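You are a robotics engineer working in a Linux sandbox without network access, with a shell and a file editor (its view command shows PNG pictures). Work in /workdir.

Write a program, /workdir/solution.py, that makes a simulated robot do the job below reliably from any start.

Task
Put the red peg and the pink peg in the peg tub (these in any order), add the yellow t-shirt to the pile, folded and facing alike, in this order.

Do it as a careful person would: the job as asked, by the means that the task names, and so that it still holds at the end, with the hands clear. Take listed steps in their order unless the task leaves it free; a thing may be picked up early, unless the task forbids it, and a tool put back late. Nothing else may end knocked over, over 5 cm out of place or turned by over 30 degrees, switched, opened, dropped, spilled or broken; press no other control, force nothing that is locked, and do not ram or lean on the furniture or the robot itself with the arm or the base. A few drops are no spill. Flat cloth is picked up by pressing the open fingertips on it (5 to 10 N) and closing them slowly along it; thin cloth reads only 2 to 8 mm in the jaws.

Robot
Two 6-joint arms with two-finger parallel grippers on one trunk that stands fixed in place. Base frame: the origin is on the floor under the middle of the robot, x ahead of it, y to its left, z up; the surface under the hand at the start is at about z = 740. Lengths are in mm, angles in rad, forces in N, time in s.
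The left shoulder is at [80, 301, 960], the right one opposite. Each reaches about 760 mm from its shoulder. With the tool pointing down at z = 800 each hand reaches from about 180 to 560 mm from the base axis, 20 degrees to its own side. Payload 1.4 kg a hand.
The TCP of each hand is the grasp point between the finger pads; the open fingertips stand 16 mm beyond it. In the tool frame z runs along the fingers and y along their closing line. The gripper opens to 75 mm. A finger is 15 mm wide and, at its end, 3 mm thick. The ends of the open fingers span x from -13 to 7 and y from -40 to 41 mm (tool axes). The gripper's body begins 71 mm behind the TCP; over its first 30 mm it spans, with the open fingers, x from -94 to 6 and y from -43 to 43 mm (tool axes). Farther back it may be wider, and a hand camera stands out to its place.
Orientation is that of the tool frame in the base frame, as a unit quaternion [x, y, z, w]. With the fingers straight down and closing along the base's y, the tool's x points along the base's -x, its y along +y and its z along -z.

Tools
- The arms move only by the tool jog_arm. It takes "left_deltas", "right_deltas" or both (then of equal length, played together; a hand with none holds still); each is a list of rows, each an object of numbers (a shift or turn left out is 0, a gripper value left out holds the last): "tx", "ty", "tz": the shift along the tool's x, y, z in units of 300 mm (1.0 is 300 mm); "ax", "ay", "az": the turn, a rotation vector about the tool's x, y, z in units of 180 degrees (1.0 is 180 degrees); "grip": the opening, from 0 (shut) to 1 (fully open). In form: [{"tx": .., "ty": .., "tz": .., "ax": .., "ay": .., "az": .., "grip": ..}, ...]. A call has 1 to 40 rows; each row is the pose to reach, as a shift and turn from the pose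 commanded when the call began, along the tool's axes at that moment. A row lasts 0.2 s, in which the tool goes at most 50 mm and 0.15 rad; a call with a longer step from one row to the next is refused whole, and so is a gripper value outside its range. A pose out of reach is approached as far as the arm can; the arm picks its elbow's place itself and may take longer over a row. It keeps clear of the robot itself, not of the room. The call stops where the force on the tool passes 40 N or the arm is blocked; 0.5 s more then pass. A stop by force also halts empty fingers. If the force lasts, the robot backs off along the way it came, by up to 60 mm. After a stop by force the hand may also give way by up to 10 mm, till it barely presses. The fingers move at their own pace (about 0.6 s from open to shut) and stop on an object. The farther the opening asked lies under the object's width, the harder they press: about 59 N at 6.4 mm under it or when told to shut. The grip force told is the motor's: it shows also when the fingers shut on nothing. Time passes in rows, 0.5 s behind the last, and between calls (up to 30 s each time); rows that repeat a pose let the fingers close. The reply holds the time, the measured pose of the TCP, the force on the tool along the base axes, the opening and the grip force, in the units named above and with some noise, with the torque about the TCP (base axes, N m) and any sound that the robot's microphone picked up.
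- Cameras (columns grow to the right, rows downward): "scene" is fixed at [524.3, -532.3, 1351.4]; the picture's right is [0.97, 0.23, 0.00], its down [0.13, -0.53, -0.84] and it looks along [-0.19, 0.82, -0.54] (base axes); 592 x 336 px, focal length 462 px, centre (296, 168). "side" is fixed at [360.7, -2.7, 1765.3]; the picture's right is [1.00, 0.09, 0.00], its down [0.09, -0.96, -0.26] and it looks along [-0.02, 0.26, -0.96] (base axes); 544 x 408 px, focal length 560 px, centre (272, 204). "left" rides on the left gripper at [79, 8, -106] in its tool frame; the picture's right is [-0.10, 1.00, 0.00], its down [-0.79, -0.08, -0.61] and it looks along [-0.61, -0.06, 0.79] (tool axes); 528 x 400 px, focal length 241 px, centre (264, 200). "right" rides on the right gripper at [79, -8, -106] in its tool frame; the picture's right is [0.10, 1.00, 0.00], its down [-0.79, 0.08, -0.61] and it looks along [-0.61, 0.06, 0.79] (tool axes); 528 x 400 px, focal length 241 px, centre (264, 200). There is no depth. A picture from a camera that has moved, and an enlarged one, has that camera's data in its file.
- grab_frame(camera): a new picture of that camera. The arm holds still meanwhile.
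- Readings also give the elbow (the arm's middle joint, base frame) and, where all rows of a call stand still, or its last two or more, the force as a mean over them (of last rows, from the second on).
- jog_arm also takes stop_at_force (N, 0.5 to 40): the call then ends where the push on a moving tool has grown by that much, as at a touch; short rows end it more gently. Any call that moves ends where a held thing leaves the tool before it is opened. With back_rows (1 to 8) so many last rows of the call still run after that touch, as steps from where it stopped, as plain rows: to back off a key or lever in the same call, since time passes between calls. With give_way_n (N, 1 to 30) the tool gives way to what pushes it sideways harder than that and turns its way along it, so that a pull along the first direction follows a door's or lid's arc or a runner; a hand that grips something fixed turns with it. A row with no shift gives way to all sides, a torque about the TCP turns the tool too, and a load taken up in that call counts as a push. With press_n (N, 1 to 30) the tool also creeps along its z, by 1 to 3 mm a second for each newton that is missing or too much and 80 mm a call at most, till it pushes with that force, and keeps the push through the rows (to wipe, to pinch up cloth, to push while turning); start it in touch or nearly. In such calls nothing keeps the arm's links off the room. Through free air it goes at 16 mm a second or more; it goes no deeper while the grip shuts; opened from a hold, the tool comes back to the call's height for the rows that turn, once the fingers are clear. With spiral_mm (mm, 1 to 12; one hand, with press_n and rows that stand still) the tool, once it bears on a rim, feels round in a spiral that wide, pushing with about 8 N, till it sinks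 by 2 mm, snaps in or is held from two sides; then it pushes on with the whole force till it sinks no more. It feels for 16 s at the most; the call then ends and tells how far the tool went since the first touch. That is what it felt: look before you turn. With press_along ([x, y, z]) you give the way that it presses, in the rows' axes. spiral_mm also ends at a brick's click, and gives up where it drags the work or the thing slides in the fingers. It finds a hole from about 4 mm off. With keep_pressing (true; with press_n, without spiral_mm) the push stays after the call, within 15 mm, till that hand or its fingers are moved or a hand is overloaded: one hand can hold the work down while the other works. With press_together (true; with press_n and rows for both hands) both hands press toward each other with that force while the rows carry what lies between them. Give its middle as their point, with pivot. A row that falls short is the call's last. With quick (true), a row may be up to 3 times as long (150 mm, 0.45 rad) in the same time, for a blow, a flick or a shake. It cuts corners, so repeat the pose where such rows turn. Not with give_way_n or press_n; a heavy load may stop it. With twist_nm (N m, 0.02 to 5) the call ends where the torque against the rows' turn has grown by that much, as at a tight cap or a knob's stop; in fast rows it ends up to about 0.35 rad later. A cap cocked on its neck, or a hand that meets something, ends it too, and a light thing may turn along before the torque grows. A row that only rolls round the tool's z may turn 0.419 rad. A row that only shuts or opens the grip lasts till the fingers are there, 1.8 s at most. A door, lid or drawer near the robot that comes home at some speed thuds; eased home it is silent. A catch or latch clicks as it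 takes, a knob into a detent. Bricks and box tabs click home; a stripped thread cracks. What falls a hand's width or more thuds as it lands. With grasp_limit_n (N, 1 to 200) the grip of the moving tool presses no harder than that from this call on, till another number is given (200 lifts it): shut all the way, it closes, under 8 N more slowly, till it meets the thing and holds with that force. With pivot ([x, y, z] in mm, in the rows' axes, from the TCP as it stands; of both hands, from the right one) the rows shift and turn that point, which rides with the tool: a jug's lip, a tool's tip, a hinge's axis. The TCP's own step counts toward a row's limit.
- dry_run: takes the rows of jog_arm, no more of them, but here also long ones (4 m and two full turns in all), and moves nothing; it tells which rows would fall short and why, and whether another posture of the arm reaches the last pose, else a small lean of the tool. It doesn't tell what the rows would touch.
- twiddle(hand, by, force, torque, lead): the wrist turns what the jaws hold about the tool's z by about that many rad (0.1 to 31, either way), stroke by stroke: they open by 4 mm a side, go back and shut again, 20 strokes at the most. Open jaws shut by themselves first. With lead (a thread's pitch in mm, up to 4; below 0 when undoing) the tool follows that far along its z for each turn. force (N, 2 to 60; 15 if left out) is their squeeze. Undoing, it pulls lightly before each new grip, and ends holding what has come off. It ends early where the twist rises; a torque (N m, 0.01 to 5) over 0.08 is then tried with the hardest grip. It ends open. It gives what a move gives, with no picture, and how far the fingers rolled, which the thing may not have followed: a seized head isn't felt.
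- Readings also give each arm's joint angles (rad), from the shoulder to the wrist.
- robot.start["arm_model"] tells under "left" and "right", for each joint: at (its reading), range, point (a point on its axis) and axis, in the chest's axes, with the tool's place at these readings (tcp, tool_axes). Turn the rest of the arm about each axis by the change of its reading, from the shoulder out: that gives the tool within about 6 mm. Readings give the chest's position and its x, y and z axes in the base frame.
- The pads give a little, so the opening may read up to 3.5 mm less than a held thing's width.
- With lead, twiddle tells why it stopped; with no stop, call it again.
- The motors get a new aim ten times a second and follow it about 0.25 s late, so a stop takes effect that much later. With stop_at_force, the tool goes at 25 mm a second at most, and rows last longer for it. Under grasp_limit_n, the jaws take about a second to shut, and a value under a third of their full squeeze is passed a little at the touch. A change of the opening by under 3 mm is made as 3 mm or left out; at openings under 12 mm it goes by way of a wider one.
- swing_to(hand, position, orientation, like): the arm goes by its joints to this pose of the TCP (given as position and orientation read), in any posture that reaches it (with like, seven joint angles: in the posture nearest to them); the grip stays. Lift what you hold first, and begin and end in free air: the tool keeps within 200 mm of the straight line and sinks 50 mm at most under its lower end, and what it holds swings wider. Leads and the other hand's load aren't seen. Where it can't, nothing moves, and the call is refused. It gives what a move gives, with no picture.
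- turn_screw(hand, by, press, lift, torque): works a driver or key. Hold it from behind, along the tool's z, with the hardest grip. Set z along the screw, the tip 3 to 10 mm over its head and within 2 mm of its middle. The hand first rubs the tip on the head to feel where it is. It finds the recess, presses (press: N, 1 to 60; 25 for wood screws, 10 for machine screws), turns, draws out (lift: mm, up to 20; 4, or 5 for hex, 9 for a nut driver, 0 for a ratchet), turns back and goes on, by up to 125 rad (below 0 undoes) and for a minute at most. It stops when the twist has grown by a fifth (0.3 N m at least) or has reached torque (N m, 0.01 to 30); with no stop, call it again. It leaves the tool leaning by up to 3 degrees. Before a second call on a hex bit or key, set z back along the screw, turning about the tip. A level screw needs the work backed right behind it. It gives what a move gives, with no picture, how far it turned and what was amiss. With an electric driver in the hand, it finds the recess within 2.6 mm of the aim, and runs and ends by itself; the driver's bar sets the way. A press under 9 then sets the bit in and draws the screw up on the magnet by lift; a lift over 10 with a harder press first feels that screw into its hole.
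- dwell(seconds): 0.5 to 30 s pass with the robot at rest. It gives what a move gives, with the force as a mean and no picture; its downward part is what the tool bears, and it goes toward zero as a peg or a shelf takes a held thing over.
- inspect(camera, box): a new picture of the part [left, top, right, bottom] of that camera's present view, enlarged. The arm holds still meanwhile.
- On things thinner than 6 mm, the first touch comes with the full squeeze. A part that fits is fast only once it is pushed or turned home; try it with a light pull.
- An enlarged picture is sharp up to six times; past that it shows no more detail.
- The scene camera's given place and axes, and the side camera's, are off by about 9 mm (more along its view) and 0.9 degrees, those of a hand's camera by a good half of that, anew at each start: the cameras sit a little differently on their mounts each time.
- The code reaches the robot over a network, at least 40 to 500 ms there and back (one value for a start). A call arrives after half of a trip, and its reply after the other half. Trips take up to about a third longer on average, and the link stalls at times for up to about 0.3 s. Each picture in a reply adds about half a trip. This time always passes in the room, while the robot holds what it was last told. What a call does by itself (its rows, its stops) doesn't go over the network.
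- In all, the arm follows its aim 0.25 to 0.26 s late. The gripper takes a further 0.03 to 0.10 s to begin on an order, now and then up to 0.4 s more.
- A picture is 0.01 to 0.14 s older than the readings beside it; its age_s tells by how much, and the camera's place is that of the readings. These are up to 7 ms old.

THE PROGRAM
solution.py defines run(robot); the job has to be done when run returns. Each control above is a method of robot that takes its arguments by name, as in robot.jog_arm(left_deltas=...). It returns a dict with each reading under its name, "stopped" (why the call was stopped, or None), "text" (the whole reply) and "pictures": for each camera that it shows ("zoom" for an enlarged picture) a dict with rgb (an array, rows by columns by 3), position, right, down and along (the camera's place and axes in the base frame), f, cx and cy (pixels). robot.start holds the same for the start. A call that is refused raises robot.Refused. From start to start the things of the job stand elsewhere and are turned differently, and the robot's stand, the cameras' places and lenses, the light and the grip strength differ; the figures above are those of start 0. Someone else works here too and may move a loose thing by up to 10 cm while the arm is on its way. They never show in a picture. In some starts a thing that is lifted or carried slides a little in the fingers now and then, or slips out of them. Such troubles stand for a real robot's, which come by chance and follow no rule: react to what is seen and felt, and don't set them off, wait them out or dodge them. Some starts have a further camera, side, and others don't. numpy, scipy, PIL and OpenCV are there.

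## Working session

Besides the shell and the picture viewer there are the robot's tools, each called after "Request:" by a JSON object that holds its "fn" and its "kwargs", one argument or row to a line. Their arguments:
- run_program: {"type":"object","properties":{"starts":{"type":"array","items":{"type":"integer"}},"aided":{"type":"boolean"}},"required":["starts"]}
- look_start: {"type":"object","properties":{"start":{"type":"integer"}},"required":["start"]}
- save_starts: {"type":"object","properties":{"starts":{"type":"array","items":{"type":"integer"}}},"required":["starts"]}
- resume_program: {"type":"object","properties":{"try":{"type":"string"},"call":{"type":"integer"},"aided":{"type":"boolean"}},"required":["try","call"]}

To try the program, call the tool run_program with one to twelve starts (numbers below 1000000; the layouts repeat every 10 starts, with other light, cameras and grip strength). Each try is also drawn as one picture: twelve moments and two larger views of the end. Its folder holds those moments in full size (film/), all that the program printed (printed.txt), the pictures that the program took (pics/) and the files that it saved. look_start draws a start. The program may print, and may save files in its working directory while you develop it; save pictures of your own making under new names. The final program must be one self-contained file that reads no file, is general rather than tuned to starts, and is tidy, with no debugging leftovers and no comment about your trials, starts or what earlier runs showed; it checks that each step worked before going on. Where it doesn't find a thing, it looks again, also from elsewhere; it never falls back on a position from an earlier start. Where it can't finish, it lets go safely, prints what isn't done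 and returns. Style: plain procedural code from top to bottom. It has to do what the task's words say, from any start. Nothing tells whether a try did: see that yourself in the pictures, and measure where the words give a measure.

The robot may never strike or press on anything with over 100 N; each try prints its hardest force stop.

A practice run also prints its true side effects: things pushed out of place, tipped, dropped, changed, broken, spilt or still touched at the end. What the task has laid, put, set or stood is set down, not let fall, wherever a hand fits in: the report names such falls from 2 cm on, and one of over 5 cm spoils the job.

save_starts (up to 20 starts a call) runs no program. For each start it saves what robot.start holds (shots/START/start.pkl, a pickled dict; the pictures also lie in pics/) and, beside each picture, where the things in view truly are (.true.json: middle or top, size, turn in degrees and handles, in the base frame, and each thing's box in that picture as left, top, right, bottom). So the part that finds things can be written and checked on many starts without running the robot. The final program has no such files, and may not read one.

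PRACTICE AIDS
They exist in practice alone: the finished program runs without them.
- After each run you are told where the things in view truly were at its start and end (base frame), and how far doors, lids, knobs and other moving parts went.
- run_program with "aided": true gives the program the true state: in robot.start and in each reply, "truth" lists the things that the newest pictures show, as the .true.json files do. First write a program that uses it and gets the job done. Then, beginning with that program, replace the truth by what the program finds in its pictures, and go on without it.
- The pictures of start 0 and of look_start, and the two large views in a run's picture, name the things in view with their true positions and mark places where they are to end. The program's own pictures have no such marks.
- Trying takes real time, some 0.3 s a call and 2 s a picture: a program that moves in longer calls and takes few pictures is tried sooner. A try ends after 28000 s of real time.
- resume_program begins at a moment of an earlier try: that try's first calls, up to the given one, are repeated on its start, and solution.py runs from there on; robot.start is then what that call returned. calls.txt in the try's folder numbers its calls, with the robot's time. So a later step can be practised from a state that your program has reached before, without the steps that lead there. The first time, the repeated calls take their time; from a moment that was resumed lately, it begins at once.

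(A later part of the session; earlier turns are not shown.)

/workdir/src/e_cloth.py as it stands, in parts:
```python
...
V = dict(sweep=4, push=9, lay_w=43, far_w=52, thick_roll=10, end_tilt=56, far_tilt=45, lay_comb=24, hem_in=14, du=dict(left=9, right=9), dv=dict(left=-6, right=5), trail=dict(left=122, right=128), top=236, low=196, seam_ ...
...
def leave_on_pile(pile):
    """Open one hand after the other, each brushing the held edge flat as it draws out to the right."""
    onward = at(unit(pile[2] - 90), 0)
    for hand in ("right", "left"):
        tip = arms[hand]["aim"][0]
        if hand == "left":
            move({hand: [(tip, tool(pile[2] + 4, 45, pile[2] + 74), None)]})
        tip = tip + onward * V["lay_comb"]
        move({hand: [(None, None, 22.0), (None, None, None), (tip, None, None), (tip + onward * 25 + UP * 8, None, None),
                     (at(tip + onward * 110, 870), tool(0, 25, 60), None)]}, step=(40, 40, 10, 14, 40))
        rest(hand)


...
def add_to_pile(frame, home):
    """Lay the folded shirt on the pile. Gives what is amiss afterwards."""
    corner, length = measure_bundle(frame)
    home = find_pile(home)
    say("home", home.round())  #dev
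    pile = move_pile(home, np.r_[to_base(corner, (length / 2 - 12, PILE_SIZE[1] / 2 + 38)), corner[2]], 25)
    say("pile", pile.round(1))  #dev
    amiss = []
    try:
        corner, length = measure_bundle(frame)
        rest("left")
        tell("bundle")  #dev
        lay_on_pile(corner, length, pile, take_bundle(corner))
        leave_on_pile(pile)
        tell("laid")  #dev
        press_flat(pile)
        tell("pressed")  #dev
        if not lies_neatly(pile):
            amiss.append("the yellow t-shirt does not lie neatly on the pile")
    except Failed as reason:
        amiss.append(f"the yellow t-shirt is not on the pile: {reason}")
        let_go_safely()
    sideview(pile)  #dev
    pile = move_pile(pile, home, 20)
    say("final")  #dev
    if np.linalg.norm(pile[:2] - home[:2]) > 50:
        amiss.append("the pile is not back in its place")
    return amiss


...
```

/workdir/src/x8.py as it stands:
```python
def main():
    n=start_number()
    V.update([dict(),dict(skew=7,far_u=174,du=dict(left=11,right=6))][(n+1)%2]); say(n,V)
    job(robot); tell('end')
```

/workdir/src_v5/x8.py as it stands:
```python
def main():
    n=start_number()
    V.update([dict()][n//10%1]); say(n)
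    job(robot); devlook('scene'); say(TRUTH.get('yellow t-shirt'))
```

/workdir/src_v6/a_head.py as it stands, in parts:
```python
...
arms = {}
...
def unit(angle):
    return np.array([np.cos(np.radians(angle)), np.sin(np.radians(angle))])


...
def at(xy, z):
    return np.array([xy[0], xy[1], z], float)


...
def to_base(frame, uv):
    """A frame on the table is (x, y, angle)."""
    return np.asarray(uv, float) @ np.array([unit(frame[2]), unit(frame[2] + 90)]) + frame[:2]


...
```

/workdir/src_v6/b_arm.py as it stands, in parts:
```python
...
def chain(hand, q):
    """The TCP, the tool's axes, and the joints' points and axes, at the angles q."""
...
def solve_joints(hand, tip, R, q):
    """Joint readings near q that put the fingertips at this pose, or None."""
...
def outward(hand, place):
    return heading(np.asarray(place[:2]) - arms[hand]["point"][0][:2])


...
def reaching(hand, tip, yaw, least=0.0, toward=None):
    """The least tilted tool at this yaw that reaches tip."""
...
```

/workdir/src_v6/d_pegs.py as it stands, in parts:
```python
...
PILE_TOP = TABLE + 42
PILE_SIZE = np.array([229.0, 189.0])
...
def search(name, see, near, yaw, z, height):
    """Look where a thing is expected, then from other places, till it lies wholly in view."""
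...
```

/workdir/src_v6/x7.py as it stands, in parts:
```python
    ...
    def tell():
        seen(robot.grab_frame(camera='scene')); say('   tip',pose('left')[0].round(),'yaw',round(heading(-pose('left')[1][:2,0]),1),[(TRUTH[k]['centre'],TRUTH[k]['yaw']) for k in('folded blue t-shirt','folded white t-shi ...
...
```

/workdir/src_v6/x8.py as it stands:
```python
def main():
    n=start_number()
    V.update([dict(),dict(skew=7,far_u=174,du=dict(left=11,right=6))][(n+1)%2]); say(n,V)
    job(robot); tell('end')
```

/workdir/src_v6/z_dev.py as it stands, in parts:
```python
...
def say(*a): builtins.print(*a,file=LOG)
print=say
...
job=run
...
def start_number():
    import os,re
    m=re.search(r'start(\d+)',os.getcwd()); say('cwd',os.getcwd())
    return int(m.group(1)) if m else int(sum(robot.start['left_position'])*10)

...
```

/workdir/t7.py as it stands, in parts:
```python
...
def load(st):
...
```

```bash
cd /workdir; cut -c1-170 runs/037_start68/log.txt
```

```text
calibration [0.9 1.3 1.1 1.1 1.1 0.4 1.  0.9 1.2 1.  2.5 0.4] [254.1 147.8  -0.6] [ 0.7 -0.7  0.5 -0.7  0.   2.3] [ 0.1 -0.2  0.1  0.7  1.2 -0.7]
holds {'right': array([ 35.40125699, -22.98784212]), 'left': array([174.65637748, -37.72790236])}
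  carry:897 t=333.4 r=927 |r [362 390 909] e[  0 -15 -46] F[-10 -20   0] w4.9 |l [499 392 931] e[-7 -7 -9] F[ 0 -1  4] w4.9 
  carry:897 t=338.1 r=1005 |r [363 199 796] e[ 1 -8 -4] F[0 2 4] w4.9 |l [499 207 796] e[-8 -4 -4] F[-14   4   3] w4.9 
TELL held 828.0 neck [103. -33.] centre [ -7. -22.] corners [[-93, -100], [85, -88], [96, 63], [-108, 45]] ends [[102, 3], [68, -56], [27, 21], [23, 50]] 0.22
  view001_left
  view002_right
  main:1355 t=342.7 r=1064 |r [364 196 794] e[  2 -11  -6] F[-1  1  6] w22.0 
TELL opened 831.0 neck [104. -33.] centre [ -6. -21.] corners [[-96, -92], [85, -88], [96, 65], [-109, 45]] ends [[102, 3], [69, -56], [28, 22], [24, 52]] 0.22
  view003_right
  main:1356 t=345.7 r=1093 |r [363 168 788] e[  1 -15 -12] F[ 5  7 -6] w22.0 
TELL combed 828.0 neck [103. -33.] centre [ -7. -23.] corners [[-89, -115], [84, -88], [95, 65], [-110, 45]] ends [[101, 3], [68, -57], [27, 22], [23, 52]] 0.23
  view004_right
  main:1357 t=348.8 r=1122 |r [363 142 795] e[  1 -16 -13] F[ 6  7 -5] w22.0 
TELL out 831.0 neck [103. -34.] centre [ -7. -23.] corners [[-90, -115], [85, -89], [96, 65], [-110, 45]] ends [[102, 3], [68, -57], [27, 22], [23, 52]] 0.23
  view005_right
  main:1358 t=352.3 r=1162 |r [369  69 863] e[ 8 -4 -7] F[ 0  0 -4] w22.0 
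  rest:367 t=355.6 r=1187 |r [ 280 -371  941] e[ 10 -11  11] F[-7  2 -3] w22.0 
TELL away 831.0 neck [104. -34.] centre [ -6. -23.] corners [[-89, -116], [85, -89], [97, 64], [-109, 44]] ends [[103, 2], [69, -57], [28, 21], [24, 51]] 0.23
  main:1353 t=358.0 r=1210 |l [497 200 795] e[ -9 -11  -5] F[-14   8   1] w4.6 
TELL tilted 826.0 neck [104. -34.] centre [ -6. -25.] corners [[-92, -118], [86, -89], [97, 64], [-109, 44]] ends [[103, 2], [67, -57], [28, 21], [24, 51]] 0.24
  main:1355 t=359.5 r=1223 |l [498 204 798] e[-8 -7 -2] F[-11   8   3] w21.7 
TELL opened 828.0 neck [104. -34.] centre [ -6. -24.] corners [[-84, -124], [87, -89], [97, 64], [-109, 44]] ends [[103, 2], [68, -56], [28, 21], [24, 51]] 0.24
  view006_left
  main:1356 t=362.6 r=1244 |l [501 181 797] e[-5 -6 -3] F[ 5 -2 -1] w21.7 
TELL combed 824.0 neck [105. -33.] centre [ -5. -27.] corners [[-88, -125], [113, -68], [97, 65], [-109, 43]] ends [[103, 2], [71, -65], [28, 21], [24, 51]] 0.25
  view007_left
  main:1357 t=365.7 r=1269 |l [503 153 810] e[-3 -8  2] F[ 0  0 -1] w21.7 
TELL out 821.0 neck [105. -33.] centre [ -5. -28.] corners [[-90, -125], [86, -113], [97, 65], [-109, 43]] ends [[103, 2], [72, -73], [28, 21], [24, 51]] 0.26
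  view008_left
  main:1358 t=369.4 r=1280 |l [502  74 863] e[-4 -3 -7] F[ 13 -10   2] w21.7 
  rest:367 t=372.3 r=1284 |l [266 359 930] e[-4 -1  0] F[6 1 2] w21.7 
TELL away 821.0 neck [105. -33.] centre [ -5. -28.] corners [[-90, -125], [86, -113], [97, 65], [-109, 43]] ends [[103, 2], [72, -73], [28, 21], [24, 51]] 0.26
  go:351 t=376.1 r=1289 |l [ 381  316 1013] e[-4 -4 -7] F[-8  1 -6] w74.9 
  view009_left
placed [  9.  -6. -31. -33.]
```

```bash
cd /workdir; cat > an1.py <<'EOF'
import re,glob,sys,numpy as np
np.set_printoptions(suppress=True,linewidth=220)
rows=[]
for d in sorted(sum((glob.glob(f'runs/{r}_*') for r in sys.argv[1:]),[])):
    L=open(d+'/log.txt').read()
    try:
        pile=np.array(re.search(r'^pile \[(.*?)\]',L,re.M).group(1).split(),float)
        c=re.findall(r'^  carry:.*?\|r \[(.*?)\] e\[(.*?)\] F\[(.*?)\] w(\S+) \|l \[(.*?)\] e\[(.*?)\] F\[(.*?)\] w(\S+)',L,re.M)[-2:]
        T=lambda n:re.search(r'^TELL '+n+r' (\S+) neck \[(.*?)\] centre \[(.*?)\] corners (\[\[.*?\]\])',L,re.M).groups()
        b=T('bundle'); p=T('pressed'); e=T('end')
        holds=eval(re.findall(r'^holds (\{.*\})',L,re.M)[-1],{'array':np.array})
        m=re.findall(r'^bundle \[(.*?)\] length (\S+) edge \[.*?\] \[(.*?)\]',L,re.M)[-1]
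        bc=np.array(eval(b[3])); wid=np.ptp(bc[:,1])
        placed=re.search(r'^placed \[(.*?)\]',L,re.M).group(1)
        print(d[5:],'pile',pile[:3].round(),'r e',c[0][1],'F',c[0][2],'| l e',c[0][5],'| end e',c[1][1],'/',c[1][5],'| hold v',round(holds['right'][1]),round(holds['left'][1]),'w',c[1][3],c[1][7],'wid',wid,m[2],'| centre',p[2],'placed',placed,'end',e[2])
    except Exception as x: print(d,x)
EOF
python3 an1.py 031 032 | tr -s ' '
```

```text
031_start50 pile [427. 245. 8.] r e -4 -1 -13 F 1 1 3 | l e -3 0 -3 | end e 0 0 -1 / -3 1 1 | hold v -24 -32 w 4.8 5.1 wid 267 233. 259. | centre -6. 7. placed 9. -4. 2. 1. end -6. 18.
031_start51 pile [411. 219. 12.] r e -2 -1 -12 F 1 1 3 | l e -3 -1 -3 | end e 0 1 -1 / -1 0 2 | hold v -24 -37 w 4.4 7.7 wid 268 232. 255. | centre -12. 6. placed -1. -11. 5. 3. end -12. 20.
031_start52 pile [423. 246. 1.] r e 1 -2 -14 F 2 -1 4 | l e -4 3 -3 | end e 1 1 3 / 0 2 5 | hold v -23 -31 w 6.6 5.3 wid 261 232. 267. | centre -18. -4. placed -7. -15. -7. -2. end -20. 4.
031_start53 pile [422. 237. 2.] r e -2 -2 -13 F 1 0 3 | l e -5 -2 -4 | end e 2 0 1 / -8 1 -2 | hold v -24 -37 w 3.9 5.3 wid 246 232. 264. | centre -13. 0. placed -3. -7. 1. -3. end -13. 8.
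031_start54 pile [428. 250. 7.] r e -3 -1 -14 F 1 -2 4 | l e 0 -1 -4 | end e 1 2 -1 / -2 -1 -1 | hold v -40 -32 w 7.5 4.4 wid 259 234. 280. | centre -9. 6. placed 6. -8. 6. 6. end -8. 16.
031_start55 pile [429. 239. 8.] r e -1 -1 -14 F 1 1 3 | l e -4 -2 -2 | end e 2 2 1 / -7 0 -2 | hold v -22 -38 w 3.2 5.6 wid 267 237. 258. | centre -13. -2. placed -4. -11. -3. 0. end -14. 8.
031_start56 pile [383. 281. 10.] r e 0 -1 -11 F 2 0 4 | l e -1 -1 -2 | end e 2 3 3 / -3 2 1 | hold v -22 -42 w 3.6 7.3 wid 247 234. 263. | centre -15. -2. placed -6. -13. -10. -1. end -16. -0.
031_start57 pile [423. 242. 0.] r e 0 -1 -13 F 1 1 4 | l e -3 -3 -2 | end e 1 0 1 / -2 0 4 | hold v -24 -38 w 5.4 5.0 wid 264 231. 272. | centre -15. 2. placed -4. -14. 2. 4. end -15. 14.
031_start58 pile [426. 282. 0.] r e -1 0 -11 F 1 0 2 | l e 0 0 -2 | end e 2 2 2 / 0 0 0 | hold v -21 -29 w 3.5 4.1 wid 259 234. 271. | centre -27. 22. placed -14. -18. 9. 13. end -28. 35.
031_start59 pile [422. 239. 2.] r e -2 -1 -10 F 1 1 4 | l e -3 0 -4 | end e 0 0 -1 / 0 -2 2 | hold v -23 -38 w 3.5 6.4 wid 251 230. 260. | centre -4. 1. placed 11. -5. -4. 2. end -4. 6.
031_start60 pile [422. 242. 5.] r e 0 -2 -12 F 2 0 4 | l e -3 -1 -3 | end e 4 2 3 / -3 -1 2 | hold v -23 -31 w 3.7 4.3 wid 253 234. 257. | centre -16. 2. placed -8. -9. 0. 4. end -16. 11.
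031_start61 pile [400. 227. 4.] r e -1 -1 -15 F 2 0 4 | l e -3 -1 -2 | end e -1 2 0 / -4 1 3 | hold v -22 -38 w 5.4 8.3 wid 245 236. 257. | centre -18. 10. placed -6. -14. 6. 8. end -18. 24.
032_start62 pile [414. 231. -2.] r e 2 -3 -15 F 0 -1 2 | l e -3 1 -4 | end e 1 1 2 / -1 0 1 | hold v -25 -40 w 4.1 7.8 wid 252 238. 259. | centre -11. -3. placed 1. -8. -6. -4. end -10. -2.
032_start63 pile [428. 252. 1.] r e -1 -2 -14 F 0 1 3 | l e -6 -2 -5 | end e 4 3 6 / -3 -1 2 | hold v -23 -45 w 4.5 6.1 wid 249 230. 265. | centre -14. -10. placed -8. -16. -19. -9. end -15. -9.
032_start64 pile [422. 256. 4.] r e 0 -1 -12 F 2 1 4 | l e -4 -1 -4 | end e 2 2 0 / -1 1 1 | hold v -22 -39 w 3.6 5.2 wid 257 230. 266. | centre -10. 2. placed 3. -8. 2. -3. end -9. 11.
032_start65 pile [423. 255. 4.] r e -1 -1 -14 F 1 1 3 | l e -3 0 -3 | end e 1 3 3 / -2 1 0 | hold v -21 -42 w 4.2 6.8 wid 266 235. 266. | centre -7. -1. placed 8. -7. -6. 2. end -8. 4.
032_start66 pile [415. 262. 4.] r e 1 -2 -13 F 1 2 3 | l e -2 0 -2 | end e 0 1 1 / 1 1 1 | hold v -23 -38 w 3.2 7.2 wid 248 230. 259. | centre -13. 3. placed -4. -11. 3. -2. end -13. 14.
032_start67 pile [423. 236. 2.] r e 0 0 -14 F 2 1 4 | l e -3 0 -3 | end e 1 0 0 / 2 -1 1 | hold v -24 -37 w 6.5 4.9 wid 254 232. 263. | centre -8. -1. placed 6. -5. 1. -4. end -8. 5.
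032_start68 pile [431. 274. 0.] r e 3 -2 -18 F -8 -15 0 | l e -3 -2 -4 | end e 6 3 6 / 0 -2 1 | hold v -23 -38 w 4.9 4.9 wid 258 226. 264. | centre -12. -16. placed -2. -9. -19. -13. end -12. -15.
032_start69 pile [424. 220. 0.] r e 0 -1 -11 F 2 0 4 | l e -2 0 -3 | end e 3 3 3 / -2 -1 0 | hold v -24 -40 w 4.8 8.4 wid 249 227. 255. | centre -13. -11. placed -3. -11. -13. -10. end -14. -9.
032_start70 pile [416. 246. 0.] r e -1 0 -10 F 3 2 3 | l e -4 -1 -5 | end e 0 2 0 / -3 1 0 | hold v -21 -38 w 2.4 4.9 wid 249 230. 263. | centre -16. 3. placed -4. -12. 4. 2. end -16. 15.
032_start71 pile [414. 241. 4.] r e 0 -2 -15 F 1 1 3 | l e -4 -1 -3 | end e 1 2 0 / -2 0 2 | hold v -23 -45 w 6.2 6.6 wid 252 234. 262. | centre -9. -9. placed 0. -9. -8. -7. end -9. -7.
032_start76 pile [414. 251. 2.] r e 1 -1 -13 F 1 0 3 | l e -4 -2 -4 | end e 2 2 4 / -1 -2 2 | hold v -24 -37 w 4.1 4.8 wid 248 230. 263. | centre -22. -6. placed -15. -15. -6. -8. end -22. -6.
032_start78 pile [427. 256. 1.] r e -1 -1 -13 F 1 1 4 | l e -4 -2 -4 | end e 1 1 1 / -2 -1 1 | hold v -22 -47 w 3.6 6.9 wid 246 234. 266. | centre -11. -4. placed 3. -12. -3. -3. end -11. -4.
```

```bash
cd /workdir; cat > an2.py <<'EOF'
import pickle,numpy as np,importlib.util,types
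np.set_printoptions(suppress=True,linewidth=200,precision=2)
src=''.join(open(f'src/{n}.py').read() for n in('a_head','b_arm','c_see','d_pegs','e_cloth'))
g={}; exec(src,g)
st=pickle.load(open('shots/8/start.pkl','rb'))
g['robot']=types.SimpleNamespace(start=st); g['set_up_arms']()
globals().update({k:v for k,v in g.items() if not k.startswith('__')})
print(arms['right']['limits'].T, arms['right']['point'])
for pile in ([431,273.5,0],[426,282,0],[383,281,10],[415,246,0],[415,262,4]):
  pile=np.array(pile,float)
  for across,height,(yaw,tilt,tw) in ((36,208,(16,72,74)),(128,213,(12,76,74)),(132,173,(8,76,74))):
    p=at(to_base(pile,(35-110+6,across)),PILE_TOP+height); R=reaching('right',p,pile[2]+yaw,tilt,tw)
    q=solve_joints('right',p,R,np.array([np.radians(outward('right',p)),.5,1.3,1,1.57,0])); c=chain('right',q)
    print(pile,p,'q',q,'tilt',np.degrees(np.arccos(-R[2,2])).round(),'elbow',c[2][2].round(),'wrist',c[2][3].round(),c[2][4].round())
EOF
python3 an2.py; ls runs/037_start68 runs/037_start68/film
```

```text
[[-2.58 -1.54  0.03 -1.54  0.03 -2.06]
 [ 3.02  2.06  3.05  1.54  3.11  2.06]] [[  59.98 -300.02  919.1 ]
 [  71.59 -283.73  960.  ]
 [ 162.84 -156.07 1172.3 ]
 [ 309.02   48.48 1192.9 ]
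 [ 332.43   81.37 1119.3 ]
 [ 309.12   49.98 1083.6 ]]
[431.  273.5   0. ] [362.  309.5 990. ] q [ 0.98  0.81  1.18 -0.11  1.27  0.92] tilt 72.0 elbow [ 178. -126. 1143.] wrist [ 317.   80. 1098.] [ 363.  149. 1113.]
[431.  273.5   0. ] [362.  401.5 995. ] q [1.06 1.32 0.33 0.08 1.34 1.05] tilt 80.0 elbow [ 196.  -60. 1025.] wrist [ 319.  156. 1067.] [ 358.  225. 1094.]
[431.  273.5   0. ] [362.  405.5 955. ] q [1.06 1.38 0.33 0.05 1.34 1.11] tilt 78.0 elbow [ 197.  -57. 1009.] wrist [ 321.  162. 1033.] [ 360.  232. 1057.]
[426. 282.   0.] [357. 318. 990.] q [ 0.99  0.83  1.15 -0.09  1.29  0.92] tilt 72.0 elbow [ 177. -121. 1139.] wrist [ 313.   88. 1098.] [ 358.  157. 1113.]
[426. 282.   0.] [357. 410. 995.] q [ 1.07  1.3   0.44 -0.08  1.35  1.06] tilt 84.0 elbow [ 192.  -60. 1031.] wrist [ 313.  161. 1049.] [ 350.  228. 1082.]
[426. 282.   0.] [357. 414. 955.] q [ 1.07  1.38  0.41 -0.1   1.35  1.13] tilt 82.0 elbow [ 194.  -55. 1010.] wrist [ 315.  166. 1015.] [ 353.  235. 1045.]
[383. 281.  10.] [308.8  304.47 990.  ] q [ 1.07  0.67  1.4  -0.19  1.36  0.77] tilt 72.0 elbow [ 148. -139. 1168.] wrist [ 265.   75. 1104.] [ 304.  147. 1120.]
[383. 281.  10.] [292.82 395.07 995.  ] q [ 1.17  1.    0.86 -0.06  1.45  0.88] tilt 76.0 elbow [ 155.  -77. 1103.] wrist [ 254.  154. 1090.] [ 286.  229. 1112.]
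[383. 281.  10.] [292.13 399.01 955.  ] q [ 1.17  1.05  0.94 -0.19  1.45  0.95] tilt 76.0 elbow [ 158.  -71. 1091.] wrist [ 256.  157. 1048.] [ 287.  232. 1070.]
[415. 246.   0.] [346. 282. 990.] q [ 0.97  0.67  1.42 -0.21  1.27  0.92] tilt 72.0 elbow [ 164. -148. 1167.] wrist [ 300.   53. 1098.] [ 347.  121. 1113.]
[415. 246.   0.] [346. 374. 995.] q [ 1.06  1.03  0.83 -0.06  1.34  1.03] tilt 76.0 elbow [ 181.  -86. 1096.] wrist [ 305.  134. 1084.] [ 344.  205. 1105.]
[415. 246.   0.] [346. 378. 955.] q [ 1.06  1.08  0.9  -0.18  1.34  1.1 ] tilt 76.0 elbow [ 184.  -80. 1084.] wrist [ 306.  137. 1041.] [ 346.  208. 1062.]
[415. 262.   4.] [343.66 293.1  990.  ] q [ 0.99  0.7   1.35 -0.18  1.29  0.85] tilt 72.0 elbow [ 164. -141. 1162.] wrist [ 298.   64. 1101.] [ 343.  134. 1116.]
[415. 262.   4.] [337.24 384.88 995.  ] q [ 1.08  1.07  0.74 -0.01  1.37  0.97] tilt 76.0 elbow [ 178.  -78. 1087.] wrist [ 296.  145. 1087.] [ 334.  217. 1108.]
[415. 262.   4.] [336.96 388.87 955.  ] q [ 1.08  1.11  0.83 -0.14  1.37  1.04] tilt 76.0 elbow [ 180.  -73. 1077.] wrist [ 297.  148. 1044.] [ 335.  220. 1065.]
runs/037_start68:
calls.txt
film
film.png
log.txt
pics
printed.txt
solution.py
view001_left.pkl
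view002_right.pkl
view003_right.pkl
view004_right.pkl
view005_right.pkl
view006_left.pkl
view007_left.pkl
view008_left.pkl
view009_left.pkl

runs/037_start68/film:
00_0s.png
01_30s.png
02_60s.png
03_83s.png
04_106s.png
05_138s.png
06_187s.png
07_239s.png
08_299s.png
09_343s.png
10_360s.png
11_378s.png
```

```bash
cd /workdir; python3 - <<'EOF'
s=open('src/e_cloth.py').read()
import re
s=re.sub(r'^V = dict\(.*$','V = dict(sweep=4, push=9, comb=dict(left=(0, 24), right=(0, 24)), hem_in=14, du=dict(left=15, right=12), dv=dict(left=-4, right=9), trail=dict(left=118, right=124), seam_line=101, pats=(-88, -45, 30), skew=7, far_u=174)  #dev',s,flags=re.M)
s=s.replace('''        tip = tip + onward * V["lay_comb"]
''','''        tip = tip + at(unit(pile[2] - 90 + V["comb"][hand][0]) * V["comb"][hand][1], 0)
''')
s=s.replace('''(length / 2 - 12, PILE_SIZE[1] / 2 + 38)), corner[2]], 25)''','''(length / 2 - 18, PILE_SIZE[1] / 2 + 40)), corner[2] + 6], 25)''')
open('src/e_cloth.py','w').write(s)
open('src/x8.py','w').write('''def main():
    n=start_number()
    V.update([dict(),dict(comb=dict(left=(25,28),right=(-38,32)))][(n+1)%2]); say(n,V)
    job(robot); tell('end')
''')
EOF
./mk.sh x8.py
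```

```text
(no output)
```

Request:
{"fn": "run_program", "kwargs": {
  "starts": [80,81,82,83,84,85,86,87,88,89,98,99],
  "aided": true
}}

```text
start 80: the program ran to its end; ended at 382 s after 191 calls; force stops 0; side effects: none; picture: runs/038_start80/film.png
truly, at the start (base frame, mm): red peg middle [286.0, 262.0, 748.0], turned -32.0 degrees; peg tub middle [622.0, 402.0, 757.0], turned -75.0 degrees; pink peg middle [454.0, 266.0, 748.0], turned -16.0 degrees; yellow t-shirt middle [491.0, 50.0, 742.0], its own corners (two of the hem, then the upper outer ends) [[259.0, -117.0, 742.0], [260.0, 216.0, 742.0], [606.0, 302.0, 743.0], [606.0, -203.0, 743.0]], the middle of its top edge [694.0, 50.0, 742.0], 100% lying open; folded blue t-shirt middle [376.0, 452.0, 771.0], turned -88.0 degrees; folded white t-shirt middle [374.0, 456.0, 750.0], turned -91.0 degrees; side panel middle [285.0, -345.0, 768.0], turned -90.0 degrees; side panel middle [337.0, -345.0, 768.0], turned -90.0 degrees; green roof middle [425.0, -341.0, 750.0], turned -90.0 degrees
truly, at the end (base frame, mm): red peg middle [639.0, 403.0, 752.0], turned 103.0 degrees; peg tub middle [622.0, 402.0, 757.0], turned -75.0 degrees; pink peg middle [611.0, 402.0, 752.0], turned 105.0 degrees; yellow t-shirt middle [366.0, 431.0, 791.0], its own corners (two of the hem, then the upper outer ends) [[458.0, 486.0, 783.0], [463.0, 401.0, 791.0], [397.0, 480.0, 803.0], [381.0, 506.0, 807.0]], the middle of its top edge [481.0, 442.0, 783.0], 28% lying open; side panel middle [285.0, -345.0, 768.0], turned -90.0 degrees; side panel middle [337.0, -345.0, 768.0], turned -90.0 degrees; folded blue t-shirt middle [373.0, 456.0, 771.0], turned -87.0 degrees; folded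 white t-shirt middle [372.0, 453.0, 750.0], turned -87.0 degrees; long bench middle [295.0, -500.0, 749.0], turned -90.0 degrees; green roof middle [425.0, -341.0, 750.0], turned -90.0 degrees; long bench middle [295.0, -615.0, 749.0], turned -90.0 degrees; floor board middle [548.0, -445.0, 779.0], turned -90.0 degrees

start 81: the program ran to its end; ended at 390 s after 210 calls; force stops 0; side effects: none; picture: runs/038_start81/film.png
truly, at the start (base frame, mm): red peg middle [249.0, 363.0, 748.0], turned 19.0 degrees; peg tub middle [612.0, 552.0, 757.0], turned 76.0 degrees; pink peg middle [387.0, 326.0, 748.0], turned 36.0 degrees; yellow t-shirt middle [441.0, 100.0, 742.0], its own corners (two of the hem, then the upper outer ends) [[209.0, -67.0, 742.0], [210.0, 266.0, 742.0], [556.0, 352.0, 743.0], [556.0, -153.0, 743.0]], the middle of its top edge [644.0, 100.0, 742.0], 100% lying open; folded blue t-shirt middle [378.0, 548.0, 771.0], turned -101.0 degrees; folded white t-shirt middle [376.0, 548.0, 750.0], turned -104.0 degrees; side panel middle [287.0, -295.0, 768.0], turned -90.0 degrees; side panel middle [235.0, -295.0, 768.0], turned -90.0 degrees; green roof middle [375.0, -291.0, 750.0], turned -90.0 degrees
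truly, at the end (base frame, mm): red peg middle [630.0, 553.0, 752.0], turned 82.0 degrees; peg tub middle [618.0, 553.0, 757.0], turned 77.0 degrees; pink peg middle [606.0, 554.0, 752.0], turned 75.0 degrees; yellow t-shirt middle [385.0, 553.0, 794.0], its own corners (two of the hem, then the upper outer ends) [[490.0, 578.0, 783.0], [463.0, 501.0, 792.0], [434.0, 601.0, 808.0], [419.0, 629.0, 801.0]], the middle of its top edge [494.0, 551.0, 786.0], 27% lying open; side panel middle [287.0, -295.0, 768.0], turned -90.0 degrees; side panel middle [235.0, -295.0, 768.0], turned -90.0 degrees; long bench middle [245.0, -450.0, 749.0], turned -90.0 degrees; green roof middle [375.0, -291.0, 750.0], turned -90.0 degrees; folded blue t-shirt middle [377.0, 543.0, 771.0], turned -92.0 degrees; folded white t-shirt middle [377.0, 543.0, 750.0], turned -92.0 degrees; long bench middle [245.0, -565.0, 749.0], turned -90.0 degrees; floor board middle [498.0, -395.0, 779.0], turned -90.0 degrees; driver seat middle [245.0, -660.0, 757.0], turned -90.0 degrees; leaflet middle [643.0, -560.0, 873.0], turned -90.0 degrees

start 82: the program ran to its end; ended at 503 s after 243 calls; force stops 1, the hardest at 42 N; side effects: none; picture: runs/038_start82/film.png
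truly, at the start (base frame, mm): red peg middle [305.0, 283.0, 748.0], turned 0.0 degrees; peg tub middle [717.0, 515.0, 757.0], turned -89.0 degrees; pink peg middle [313.0, 244.0, 748.0], turned -3.0 degrees; yellow t-shirt middle [491.0, 50.0, 742.0], its own corners (two of the hem, then the upper outer ends) [[259.0, -117.0, 742.0], [260.0, 216.0, 742.0], [606.0, 302.0, 743.0], [606.0, -203.0, 743.0]], the middle of its top edge [694.0, 50.0, 742.0], 100% lying open; folded blue t-shirt middle [401.0, 462.0, 771.0], turned -86.0 degrees; folded white t-shirt middle [402.0, 468.0, 750.0], turned -89.0 degrees; side panel middle [285.0, -345.0, 768.0], turned -90.0 degrees; side panel middle [337.0, -345.0, 768.0], turned -90.0 degrees; green roof middle [425.0, -341.0, 750.0], turned -90.0 degrees
truly, at the end (base frame, mm): red peg middle [711.0, 510.0, 752.0], turned 102.0 degrees; peg tub middle [692.0, 504.0, 757.0], turned -85.0 degrees; pink peg middle [688.0, 509.0, 752.0], turned 102.0 degrees; yellow t-shirt middle [384.0, 456.0, 793.0], its own corners (two of the hem, then the upper outer ends) [[479.0, 499.0, 783.0], [451.0, 420.0, 793.0], [419.0, 513.0, 799.0], [394.0, 532.0, 794.0]], the middle of its top edge [498.0, 483.0, 784.0], 28% lying open; side panel middle [285.0, -345.0, 768.0], turned -90.0 degrees; side panel middle [337.0, -345.0, 768.0], turned -90.0 degrees; folded blue t-shirt middle [399.0, 454.0, 771.0], turned -82.0 degrees; folded white t-shirt middle [399.0, 459.0, 750.0], turned -84.0 degrees; long bench middle [295.0, -500.0, 749.0], turned -90.0 degrees; green roof middle [425.0, -341.0, 750.0], turned -90.0 degrees; long bench middle [295.0, -615.0, 749.0], turned -90.0 degrees; floor board middle [548.0, -445.0, 779.0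], turned -90.0 degrees; driver seat middle [295.0, -710.0, 757.0], turned -90.0 degrees

start 83: the program ran to its end; ended at 363 s after 184 calls; force stops 0; side effects: none; picture: runs/038_start83/film.png
truly, at the start (base frame, mm): red peg middle [311.0, 307.0, 748.0], turned 2.0 degrees; peg tub middle [645.0, 447.0, 757.0], turned 120.0 degrees; pink peg middle [416.0, 334.0, 748.0], turned -7.0 degrees; yellow t-shirt middle [491.0, 100.0, 742.0], its own corners (two of the hem, then the upper outer ends) [[259.0, -67.0, 742.0], [260.0, 266.0, 742.0], [606.0, 352.0, 743.0], [606.0, -153.0, 743.0]], the middle of its top edge [694.0, 100.0, 742.0], 100% lying open; folded blue t-shirt middle [384.0, 492.0, 771.0], turned -82.0 degrees; folded white t-shirt middle [384.0, 500.0, 750.0], turned -84.0 degrees; side panel middle [285.0, -295.0, 768.0], turned -90.0 degrees; side panel middle [337.0, -295.0, 768.0], turned -90.0 degrees; green roof middle [425.0, -291.0, 750.0], turned -90.0 degrees
truly, at the end (base frame, mm): red peg middle [660.0, 458.0, 752.0], turned 118.0 degrees; peg tub middle [645.0, 447.0, 757.0], turned 120.0 degrees; pink peg middle [637.0, 443.0, 752.0], turned 122.0 degrees; yellow t-shirt middle [378.0, 490.0, 795.0], its own corners (two of the hem, then the upper outer ends) [[461.0, 519.0, 783.0], [482.0, 474.0, 790.0], [408.0, 549.0, 803.0], [388.0, 564.0, 792.0]], the middle of its top edge [485.0, 520.0, 784.0], 27% lying open; side panel middle [285.0, -295.0, 768.0], turned -90.0 degrees; side panel middle [337.0, -295.0, 768.0], turned -90.0 degrees; long bench middle [295.0, -450.0, 749.0], turned -90.0 degrees; folded blue t-shirt middle [386.0, 489.0, 771.0], turned -79.0 degrees; folded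 white t-shirt middle [386.0, 494.0, 750.0], turned -80.0 degrees; green roof middle [425.0, -291.0, 750.0], turned -90.0 degrees; long bench middle [295.0, -565.0, 749.0], turned -90.0 degrees; floor board middle [548.0, -395.0, 779.0], turned -90.0 degrees; driver seat middle [295.0, -660.0, 757.0], turned -90.0 degrees; windscreen frame middle [295.0, -715.0, 768.0], turned -90.0 degrees

start 84: the program ran to its end; ended at 431 s after 187 calls; force stops 0; side effects: none; picture: runs/038_start84/film.png
truly, at the start (base frame, mm): red peg middle [295.0, 330.0, 748.0], turned 8.0 degrees; peg tub middle [663.0, 443.0, 757.0], turned 142.0 degrees; pink peg middle [411.0, 286.0, 748.0], turned -7.0 degrees; yellow t-shirt middle [491.0, 100.0, 742.0], its own corners (two of the hem, then the upper outer ends) [[259.0, -67.0, 742.0], [260.0, 266.0, 742.0], [606.0, 352.0, 743.0], [606.0, -153.0, 743.0]], the middle of its top edge [694.0, 100.0, 742.0], 100% lying open; folded blue t-shirt middle [403.0, 480.0, 771.0], turned -81.0 degrees; folded white t-shirt middle [403.0, 489.0, 750.0], turned -84.0 degrees; side panel middle [285.0, -295.0, 768.0], turned -90.0 degrees; side panel middle [337.0, -295.0, 768.0], turned -90.0 degrees; green roof middle [425.0, -291.0, 750.0], turned -90.0 degrees
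truly, at the end (base frame, mm): red peg middle [671.0, 456.0, 752.0], turned -40.0 degrees; peg tub middle [664.0, 444.0, 757.0], turned 141.0 degrees; pink peg middle [654.0, 441.0, 752.0], turned -31.0 degrees; yellow t-shirt middle [401.0, 482.0, 794.0], its own corners (two of the hem, then the upper outer ends) [[483.0, 540.0, 783.0], [473.0, 428.0, 794.0], [433.0, 538.0, 806.0], [412.0, 570.0, 797.0]], the middle of its top edge [515.0, 498.0, 783.0], 29% lying open; side panel middle [285.0, -295.0, 768.0], turned -90.0 degrees; side panel middle [337.0, -295.0, 768.0], turned -90.0 degrees; long bench middle [295.0, -450.0, 749.0], turned -90.0 degrees; folded blue t-shirt middle [409.0, 478.0, 771.0], turned -80.0 degrees; folded white t-shirt middle [410.0, 479.0, 750.0], turned -83.0 degrees; green roof middle [425.0, -291.0, 750.0], turned -90.0 degrees; long bench middle [295.0, -565.0, 749.0], turned -90.0 degrees; driver seat middle [295.0, -660.0, 757.0], turned -90.0 degrees; floor board middle [548.0, -395.0, 779.0], turned -90.0 degrees; windscreen frame middle [295.0, -715.0, 768.0], turned -90.0 degrees

start 85: the program ran to its end; ended at 428 s after 198 calls; force stops 0; side effects: none; picture: runs/038_start85/film.png
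truly, at the start (base frame, mm): red peg middle [303.0, 308.0, 748.0], turned 7.0 degrees; peg tub middle [664.0, 557.0, 757.0], turned -90.0 degrees; pink peg middle [409.0, 339.0, 748.0], turned 17.0 degrees; yellow t-shirt middle [491.0, 100.0, 742.0], its own corners (two of the hem, then the upper outer ends) [[259.0, -67.0, 742.0], [260.0, 266.0, 742.0], [606.0, 352.0, 743.0], [606.0, -153.0, 743.0]], the middle of its top edge [694.0, 100.0, 742.0], 100% lying open; folded blue t-shirt middle [373.0, 487.0, 771.0], turned -89.0 degrees; folded white t-shirt middle [371.0, 490.0, 750.0], turned -91.0 degrees; side panel middle [285.0, -295.0, 768.0], turned -90.0 degrees; side panel middle [337.0, -295.0, 768.0], turned -90.0 degrees; green roof middle [425.0, -291.0, 750.0], turned -90.0 degrees
truly, at the end (base frame, mm): red peg middle [676.0, 563.0, 752.0], turned 91.0 degrees; peg tub middle [653.0, 553.0, 757.0], turned -88.0 degrees; pink peg middle [635.0, 551.0, 753.0], turned 109.0 degrees; yellow t-shirt middle [372.0, 488.0, 794.0], its own corners (two of the hem, then the upper outer ends) [[483.0, 539.0, 783.0], [438.0, 439.0, 794.0], [409.0, 535.0, 800.0], [396.0, 573.0, 796.0]], the middle of its top edge [482.0, 491.0, 788.0], 26% lying open; side panel middle [285.0, -295.0, 768.0], turned -90.0 degrees; side panel middle [337.0, -295.0, 768.0], turned -90.0 degrees; long bench middle [295.0, -450.0, 749.0], turned -90.0 degrees; folded blue t-shirt middle [373.0, 483.0, 771.0], turned -88.0 degrees; folded white t-shirt middle [373.0, 486.0, 750.0], turned -88.0 degrees; green roof middle [425.0, -291.0, 750.0], turned -90.0 degrees; long bench middle [295.0, -565.0, 749.0], turned -90.0 degrees; floor board middle [548.0, -395.0, 779.0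], turned -90.0 degrees; driver seat middle [295.0, -660.0, 757.0], turned -90.0 degrees; windscreen frame middle [295.0, -715.0, 768.0], turned -90.0 degrees

start 86: the program ran to its end; ended at 420 s after 193 calls; force stops 0; side effects: none; picture: runs/038_start86/film.png
truly, at the start (base frame, mm): red peg middle [276.0, 341.0, 748.0], turned -11.0 degrees; peg tub middle [609.0, 493.0, 757.0], turned -164.0 degrees; pink peg middle [375.0, 341.0, 748.0], turned 0.0 degrees; yellow t-shirt middle [441.0, 150.0, 742.0], its own corners (two of the hem, then the upper outer ends) [[210.0, -17.0, 742.0], [210.0, 316.0, 742.0], [556.0, 402.0, 743.0], [556.0, -103.0, 743.0]], the middle of its top edge [644.0, 150.0, 742.0], 100% lying open; side panel middle [287.0, -245.0, 768.0], turned -90.0 degrees; side panel middle [235.0, -245.0, 768.0], turned -90.0 degrees; folded blue t-shirt middle [351.0, 541.0, 771.0], turned -90.0 degrees; green roof middle [375.0, -241.0, 750.0], turned -90.0 degrees; folded white t-shirt middle [349.0, 543.0, 750.0], turned -93.0 degrees
truly, at the end (base frame, mm): red peg middle [603.0, 510.0, 752.0], turned 15.0 degrees; peg tub middle [610.0, 493.0, 757.0], turned -164.0 degrees; pink peg middle [605.0, 487.0, 753.0], turned 16.0 degrees; yellow t-shirt middle [349.0, 544.0, 794.0], its own corners (two of the hem, then the upper outer ends) [[441.0, 550.0, 784.0], [441.0, 500.0, 795.0], [386.0, 605.0, 805.0], [377.0, 619.0, 798.0]], the middle of its top edge [459.0, 540.0, 785.0], 26% lying open; long bench middle [245.0, -400.0, 749.0], turned -90.0 degrees; side panel middle [287.0, -245.0, 768.0], turned -90.0 degrees; side panel middle [235.0, -245.0, 768.0], turned -90.0 degrees; long bench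 middle [245.0, -515.0, 749.0], turned -90.0 degrees; green roof middle [375.0, -241.0, 750.0], turned -90.0 degrees; folded blue t-shirt middle [353.0, 532.0, 771.0], turned -88.0 degrees; folded white t-shirt middle [356.0, 535.0, 750.0], turned -88.0 degrees; floor board middle [498.0, -345.0, 779.0], turned -90.0 degrees; driver seat middle [245.0, -610.0, 757.0], turned -90.0 degrees; windscreen frame middle [245.0, -665.0, 768.0], turned -90.0 degrees; leaflet middle [643.0, -510.0, 873.0], turned -90.0 degrees

start 87: the program ran to its end; ended at 457 s after 191 calls; force stops 0; side effects: none; picture: runs/038_start87/film.png
truly, at the start (base frame, mm): red peg middle [326.0, 288.0, 748.0], turned -3.0 degrees; peg tub middle [620.0, 589.0, 757.0], turned 71.0 degrees; pink peg middle [446.0, 307.0, 748.0], turned 21.0 degrees; yellow t-shirt middle [491.0, 100.0, 742.0], its own corners (two of the hem, then the upper outer ends) [[260.0, -67.0, 742.0], [260.0, 266.0, 742.0], [606.0, 352.0, 743.0], [606.0, -152.0, 743.0]], the middle of its top edge [694.0, 100.0, 742.0], 100% lying open; folded blue t-shirt middle [385.0, 492.0, 771.0], turned -81.0 degrees; folded white t-shirt middle [385.0, 501.0, 750.0], turned -83.0 degrees; side panel middle [285.0, -295.0, 768.0], turned -90.0 degrees; side panel middle [337.0, -295.0, 768.0], turned -90.0 degrees; green roof middle [425.0, -291.0, 750.0], turned -90.0 degrees
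truly, at the end (base frame, mm): red peg middle [635.0, 588.0, 752.0], turned 68.0 degrees; peg tub middle [619.0, 588.0, 757.0], turned 72.0 degrees; pink peg middle [606.0, 589.0, 753.0], turned 64.0 degrees; yellow t-shirt middle [379.0, 484.0, 793.0], its own corners (two of the hem, then the upper outer ends) [[476.0, 522.0, 783.0], [478.0, 448.0, 793.0], [403.0, 543.0, 804.0], [378.0, 562.0, 797.0]], the middle of its top edge [484.0, 517.0, 790.0], 27% lying open; side panel middle [285.0, -295.0, 768.0], turned -90.0 degrees; side panel middle [337.0, -295.0, 768.0], turned -90.0 degrees; long bench middle [295.0, -450.0, 749.0], turned -90.0 degrees; folded blue t-shirt middle [387.0, 488.0, 771.0], turned -77.0 degrees; folded white t-shirt middle [386.0, 493.0, 750.0], turned -79.0 degrees; green roof middle [425.0, -291.0, 750.0], turned -90.0 degrees; long bench middle [295.0, -565.0, 749.0], turned -90.0 degrees; floor board middle [548.0, -395.0, 779.0], turned -90.0 degrees; driver seat middle [295.0, -660.0, 757.0], turned -90.0 degrees; windscreen frame middle [295.0, -715.0, 768.0], turned -90.0 degrees

start 88: the program ran to its end; ended at 412 s after 206 calls; force stops 0; side effects: none; picture: runs/038_start88/film.png
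truly, at the start (base frame, mm): red peg middle [283.0, 376.0, 748.0], turned -16.0 degrees; peg tub middle [704.0, 443.0, 757.0], turned -6.0 degrees; pink peg middle [418.0, 365.0, 748.0], turned 5.0 degrees; yellow t-shirt middle [491.0, 150.0, 742.0], its own corners (two of the hem, then the upper outer ends) [[260.0, -17.0, 742.0], [260.0, 316.0, 742.0], [606.0, 402.0, 743.0], [606.0, -103.0, 743.0]], the middle of its top edge [694.0, 150.0, 742.0], 100% lying open; folded blue t-shirt middle [397.0, 542.0, 771.0], turned -76.0 degrees; folded white t-shirt middle [396.0, 551.0, 750.0], turned -78.0 degrees; side panel middle [285.0, -245.0, 768.0], turned -90.0 degrees; side panel middle [337.0, -245.0, 768.0], turned -90.0 degrees; green roof middle [425.0, -241.0, 750.0], turned -90.0 degrees
truly, at the end (base frame, mm): red peg middle [719.0, 454.0, 752.0], turned -37.0 degrees; peg tub middle [712.0, 446.0, 757.0], turned -7.0 degrees; pink peg middle [702.0, 434.0, 753.0], turned -30.0 degrees; yellow t-shirt middle [408.0, 529.0, 793.0], its own corners (two of the hem, then the upper outer ends) [[492.0, 608.0, 790.0], [502.0, 502.0, 792.0], [430.0, 585.0, 805.0], [407.0, 610.0, 806.0]], the middle of its top edge [515.0, 563.0, 787.0], 28% lying open; long bench middle [295.0, -400.0, 749.0], turned -90.0 degrees; side panel middle [285.0, -245.0, 768.0], turned -90.0 degrees; side panel middle [337.0, -245.0, 768.0], turned -90.0 degrees; long bench middle [295.0, -515.0, 749.0], turned -90.0 degrees; green roof middle [425.0, -241.0, 750.0], turned -90.0 degrees; folded blue t-shirt middle [408.0, 537.0, 771.0], turned -78.0 degrees; folded white t-shirt middle [409.0, 537.0, 750.0], turned -78.0 degrees; driver seat middle [295.0, -610.0, 757.0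], turned -90.0 degrees; floor board middle [548.0, -346.0, 779.0], turned -90.0 degrees; windscreen frame middle [295.0, -665.0, 768.0], turned -90.0 degrees

start 89: the program ran to its end; ended at 377 s after 194 calls; force stops 0; side effects: none; picture: runs/038_start89/film.png
truly, at the start (base frame, mm): red peg middle [277.0, 243.0, 748.0], turned -9.0 degrees; peg tub middle [656.0, 547.0, 757.0], turned 112.0 degrees; pink peg middle [338.0, 290.0, 748.0], turned 0.0 degrees; yellow t-shirt middle [491.0, 50.0, 742.0], its own corners (two of the hem, then the upper outer ends) [[259.0, -117.0, 742.0], [260.0, 216.0, 742.0], [606.0, 302.0, 743.0], [606.0, -203.0, 743.0]], the middle of its top edge [694.0, 50.0, 742.0], 100% lying open; folded blue t-shirt middle [391.0, 433.0, 771.0], turned -82.0 degrees; folded white t-shirt middle [391.0, 441.0, 750.0], turned -85.0 degrees; side panel middle [285.0, -345.0, 768.0], turned -90.0 degrees; side panel middle [337.0, -345.0, 768.0], turned -90.0 degrees
truly, at the end (base frame, mm): red peg middle [665.0, 559.0, 752.0], turned 118.0 degrees; peg tub middle [650.0, 546.0, 757.0], turned 115.0 degrees; pink peg middle [635.0, 540.0, 753.0], turned 117.0 degrees; yellow t-shirt middle [395.0, 434.0, 794.0], its own corners (two of the hem, then the upper outer ends) [[484.0, 467.0, 783.0], [490.0, 432.0, 792.0], [415.0, 488.0, 802.0], [406.0, 516.0, 803.0]], the middle of its top edge [507.0, 452.0, 781.0], 28% lying open; side panel middle [285.0, -345.0, 768.0], turned -90.0 degrees; side panel middle [337.0, -345.0, 768.0], turned -90.0 degrees; folded blue t-shirt middle [393.0, 431.0, 771.0], turned -80.0 degrees; folded white t-shirt middle [394.0, 437.0, 750.0], turned -81.0 degrees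; long bench middle [295.0, -500.0, 749.0], turned -90.0 degrees; green roof middle [425.0, -341.0, 750.0], turned -90.0 degrees; long bench middle [295.0, -615.0, 749.0], turned -90.0 degrees; floor board middle [548.0, -445.0, 779.0], turned -90.0 degrees; driver seat middle [295.0, -710.0, 757.0], turned -90.0 degrees

start 98: the program ran to its end; ended at 421 s after 206 calls; force stops 0; side effects: none; picture: runs/038_start98/film.png
truly, at the start (base frame, mm): red peg middle [283.0, 376.0, 748.0], turned -16.0 degrees; peg tub middle [704.0, 443.0, 757.0], turned -6.0 degrees; pink peg middle [418.0, 365.0, 748.0], turned 5.0 degrees; yellow t-shirt middle [491.0, 150.0, 742.0], its own corners (two of the hem, then the upper outer ends) [[260.0, -17.0, 742.0], [260.0, 316.0, 742.0], [606.0, 402.0, 743.0], [606.0, -103.0, 743.0]], the middle of its top edge [694.0, 150.0, 742.0], 100% lying open; folded blue t-shirt middle [397.0, 542.0, 771.0], turned -76.0 degrees; folded white t-shirt middle [396.0, 551.0, 750.0], turned -78.0 degrees; side panel middle [285.0, -245.0, 768.0], turned -90.0 degrees; side panel middle [337.0, -245.0, 768.0], turned -90.0 degrees; green roof middle [425.0, -241.0, 750.0], turned -90.0 degrees
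truly, at the end (base frame, mm): red peg middle [714.0, 456.0, 752.0], turned -36.0 degrees; peg tub middle [712.0, 447.0, 757.0], turned -7.0 degrees; pink peg middle [700.0, 441.0, 752.0], turned -24.0 degrees; yellow t-shirt middle [393.0, 540.0, 794.0], its own corners (two of the hem, then the upper outer ends) [[474.0, 573.0, 792.0], [484.0, 474.0, 797.0], [421.0, 600.0, 801.0], [394.0, 623.0, 797.0]], the middle of its top edge [505.0, 574.0, 783.0], 28% lying open; long bench middle [295.0, -400.0, 749.0], turned -90.0 degrees; side panel middle [285.0, -245.0, 768.0], turned -90.0 degrees; side panel middle [337.0, -245.0, 768.0], turned -90.0 degrees; long bench middle [295.0, -515.0, 749.0], turned -90.0 degrees; green roof middle [425.0, -241.0, 750.0], turned -90.0 degrees; folded blue t-shirt middle [406.0, 535.0, 771.0], turned -72.0 degrees; folded white t-shirt middle [406.0, 535.0, 750.0], turned -73.0 degrees; driver seat middle [295.0, -610.0, 757.0], turned -90.0 degrees; floor board middle [548.0, -347.0, 779.0], turned -90.0 degrees; windscreen frame middle [295.0, -665.0, 768.0], turned -90.0 degrees; leaflet middle [693.0, -510.0, 873.0], turned -90.0 degrees

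start 99: the program ran to its end; ended at 420 s after 218 calls; force stops 0; side effects: none; picture: runs/038_start99/film.png
truly, at the start (base frame, mm): red peg middle [277.0, 243.0, 748.0], turned -9.0 degrees; peg tub middle [656.0, 547.0, 757.0], turned 112.0 degrees; pink peg middle [338.0, 290.0, 748.0], turned 0.0 degrees; yellow t-shirt middle [491.0, 50.0, 742.0], its own corners (two of the hem, then the upper outer ends) [[259.0, -117.0, 742.0], [260.0, 216.0, 742.0], [606.0, 302.0, 743.0], [606.0, -203.0, 743.0]], the middle of its top edge [694.0, 50.0, 742.0], 100% lying open; folded blue t-shirt middle [391.0, 433.0, 771.0], turned -82.0 degrees; folded white t-shirt middle [391.0, 441.0, 750.0], turned -85.0 degrees; side panel middle [285.0, -345.0, 768.0], turned -90.0 degrees; side panel middle [337.0, -345.0, 768.0], turned -90.0 degrees; green roof middle [425.0, -341.0, 750.0], turned -90.0 degrees
truly, at the end (base frame, mm): red peg middle [668.0, 557.0, 752.0], turned 121.0 degrees; peg tub middle [651.0, 546.0, 757.0], turned 115.0 degrees; pink peg middle [638.0, 542.0, 753.0], turned 119.0 degrees; yellow t-shirt middle [386.0, 425.0, 793.0], its own corners (two of the hem, then the upper outer ends) [[470.0, 454.0, 786.0], [470.0, 400.0, 792.0], [418.0, 483.0, 803.0], [400.0, 510.0, 796.0]], the middle of its top edge [500.0, 451.0, 783.0], 28% lying open; side panel middle [285.0, -345.0, 768.0], turned -90.0 degrees; side panel middle [337.0, -345.0, 768.0], turned -90.0 degrees; folded blue t-shirt middle [394.0, 430.0, 771.0], turned -81.0 degrees; folded white t-shirt middle [394.0, 434.0, 750.0], turned -81.0 degrees; long bench middle [295.0, -500.0, 749.0], turned -90.0 degrees; green roof middle [425.0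, -341.0, 750.0], turned -90.0 degrees; long bench middle [295.0, -615.0, 749.0], turned -90.0 degrees; floor board middle [548.0, -445.0, 779.0], turned -90.0 degrees; driver seat middle [295.0, -710.0, 757.0], turned -90.0 degrees
```

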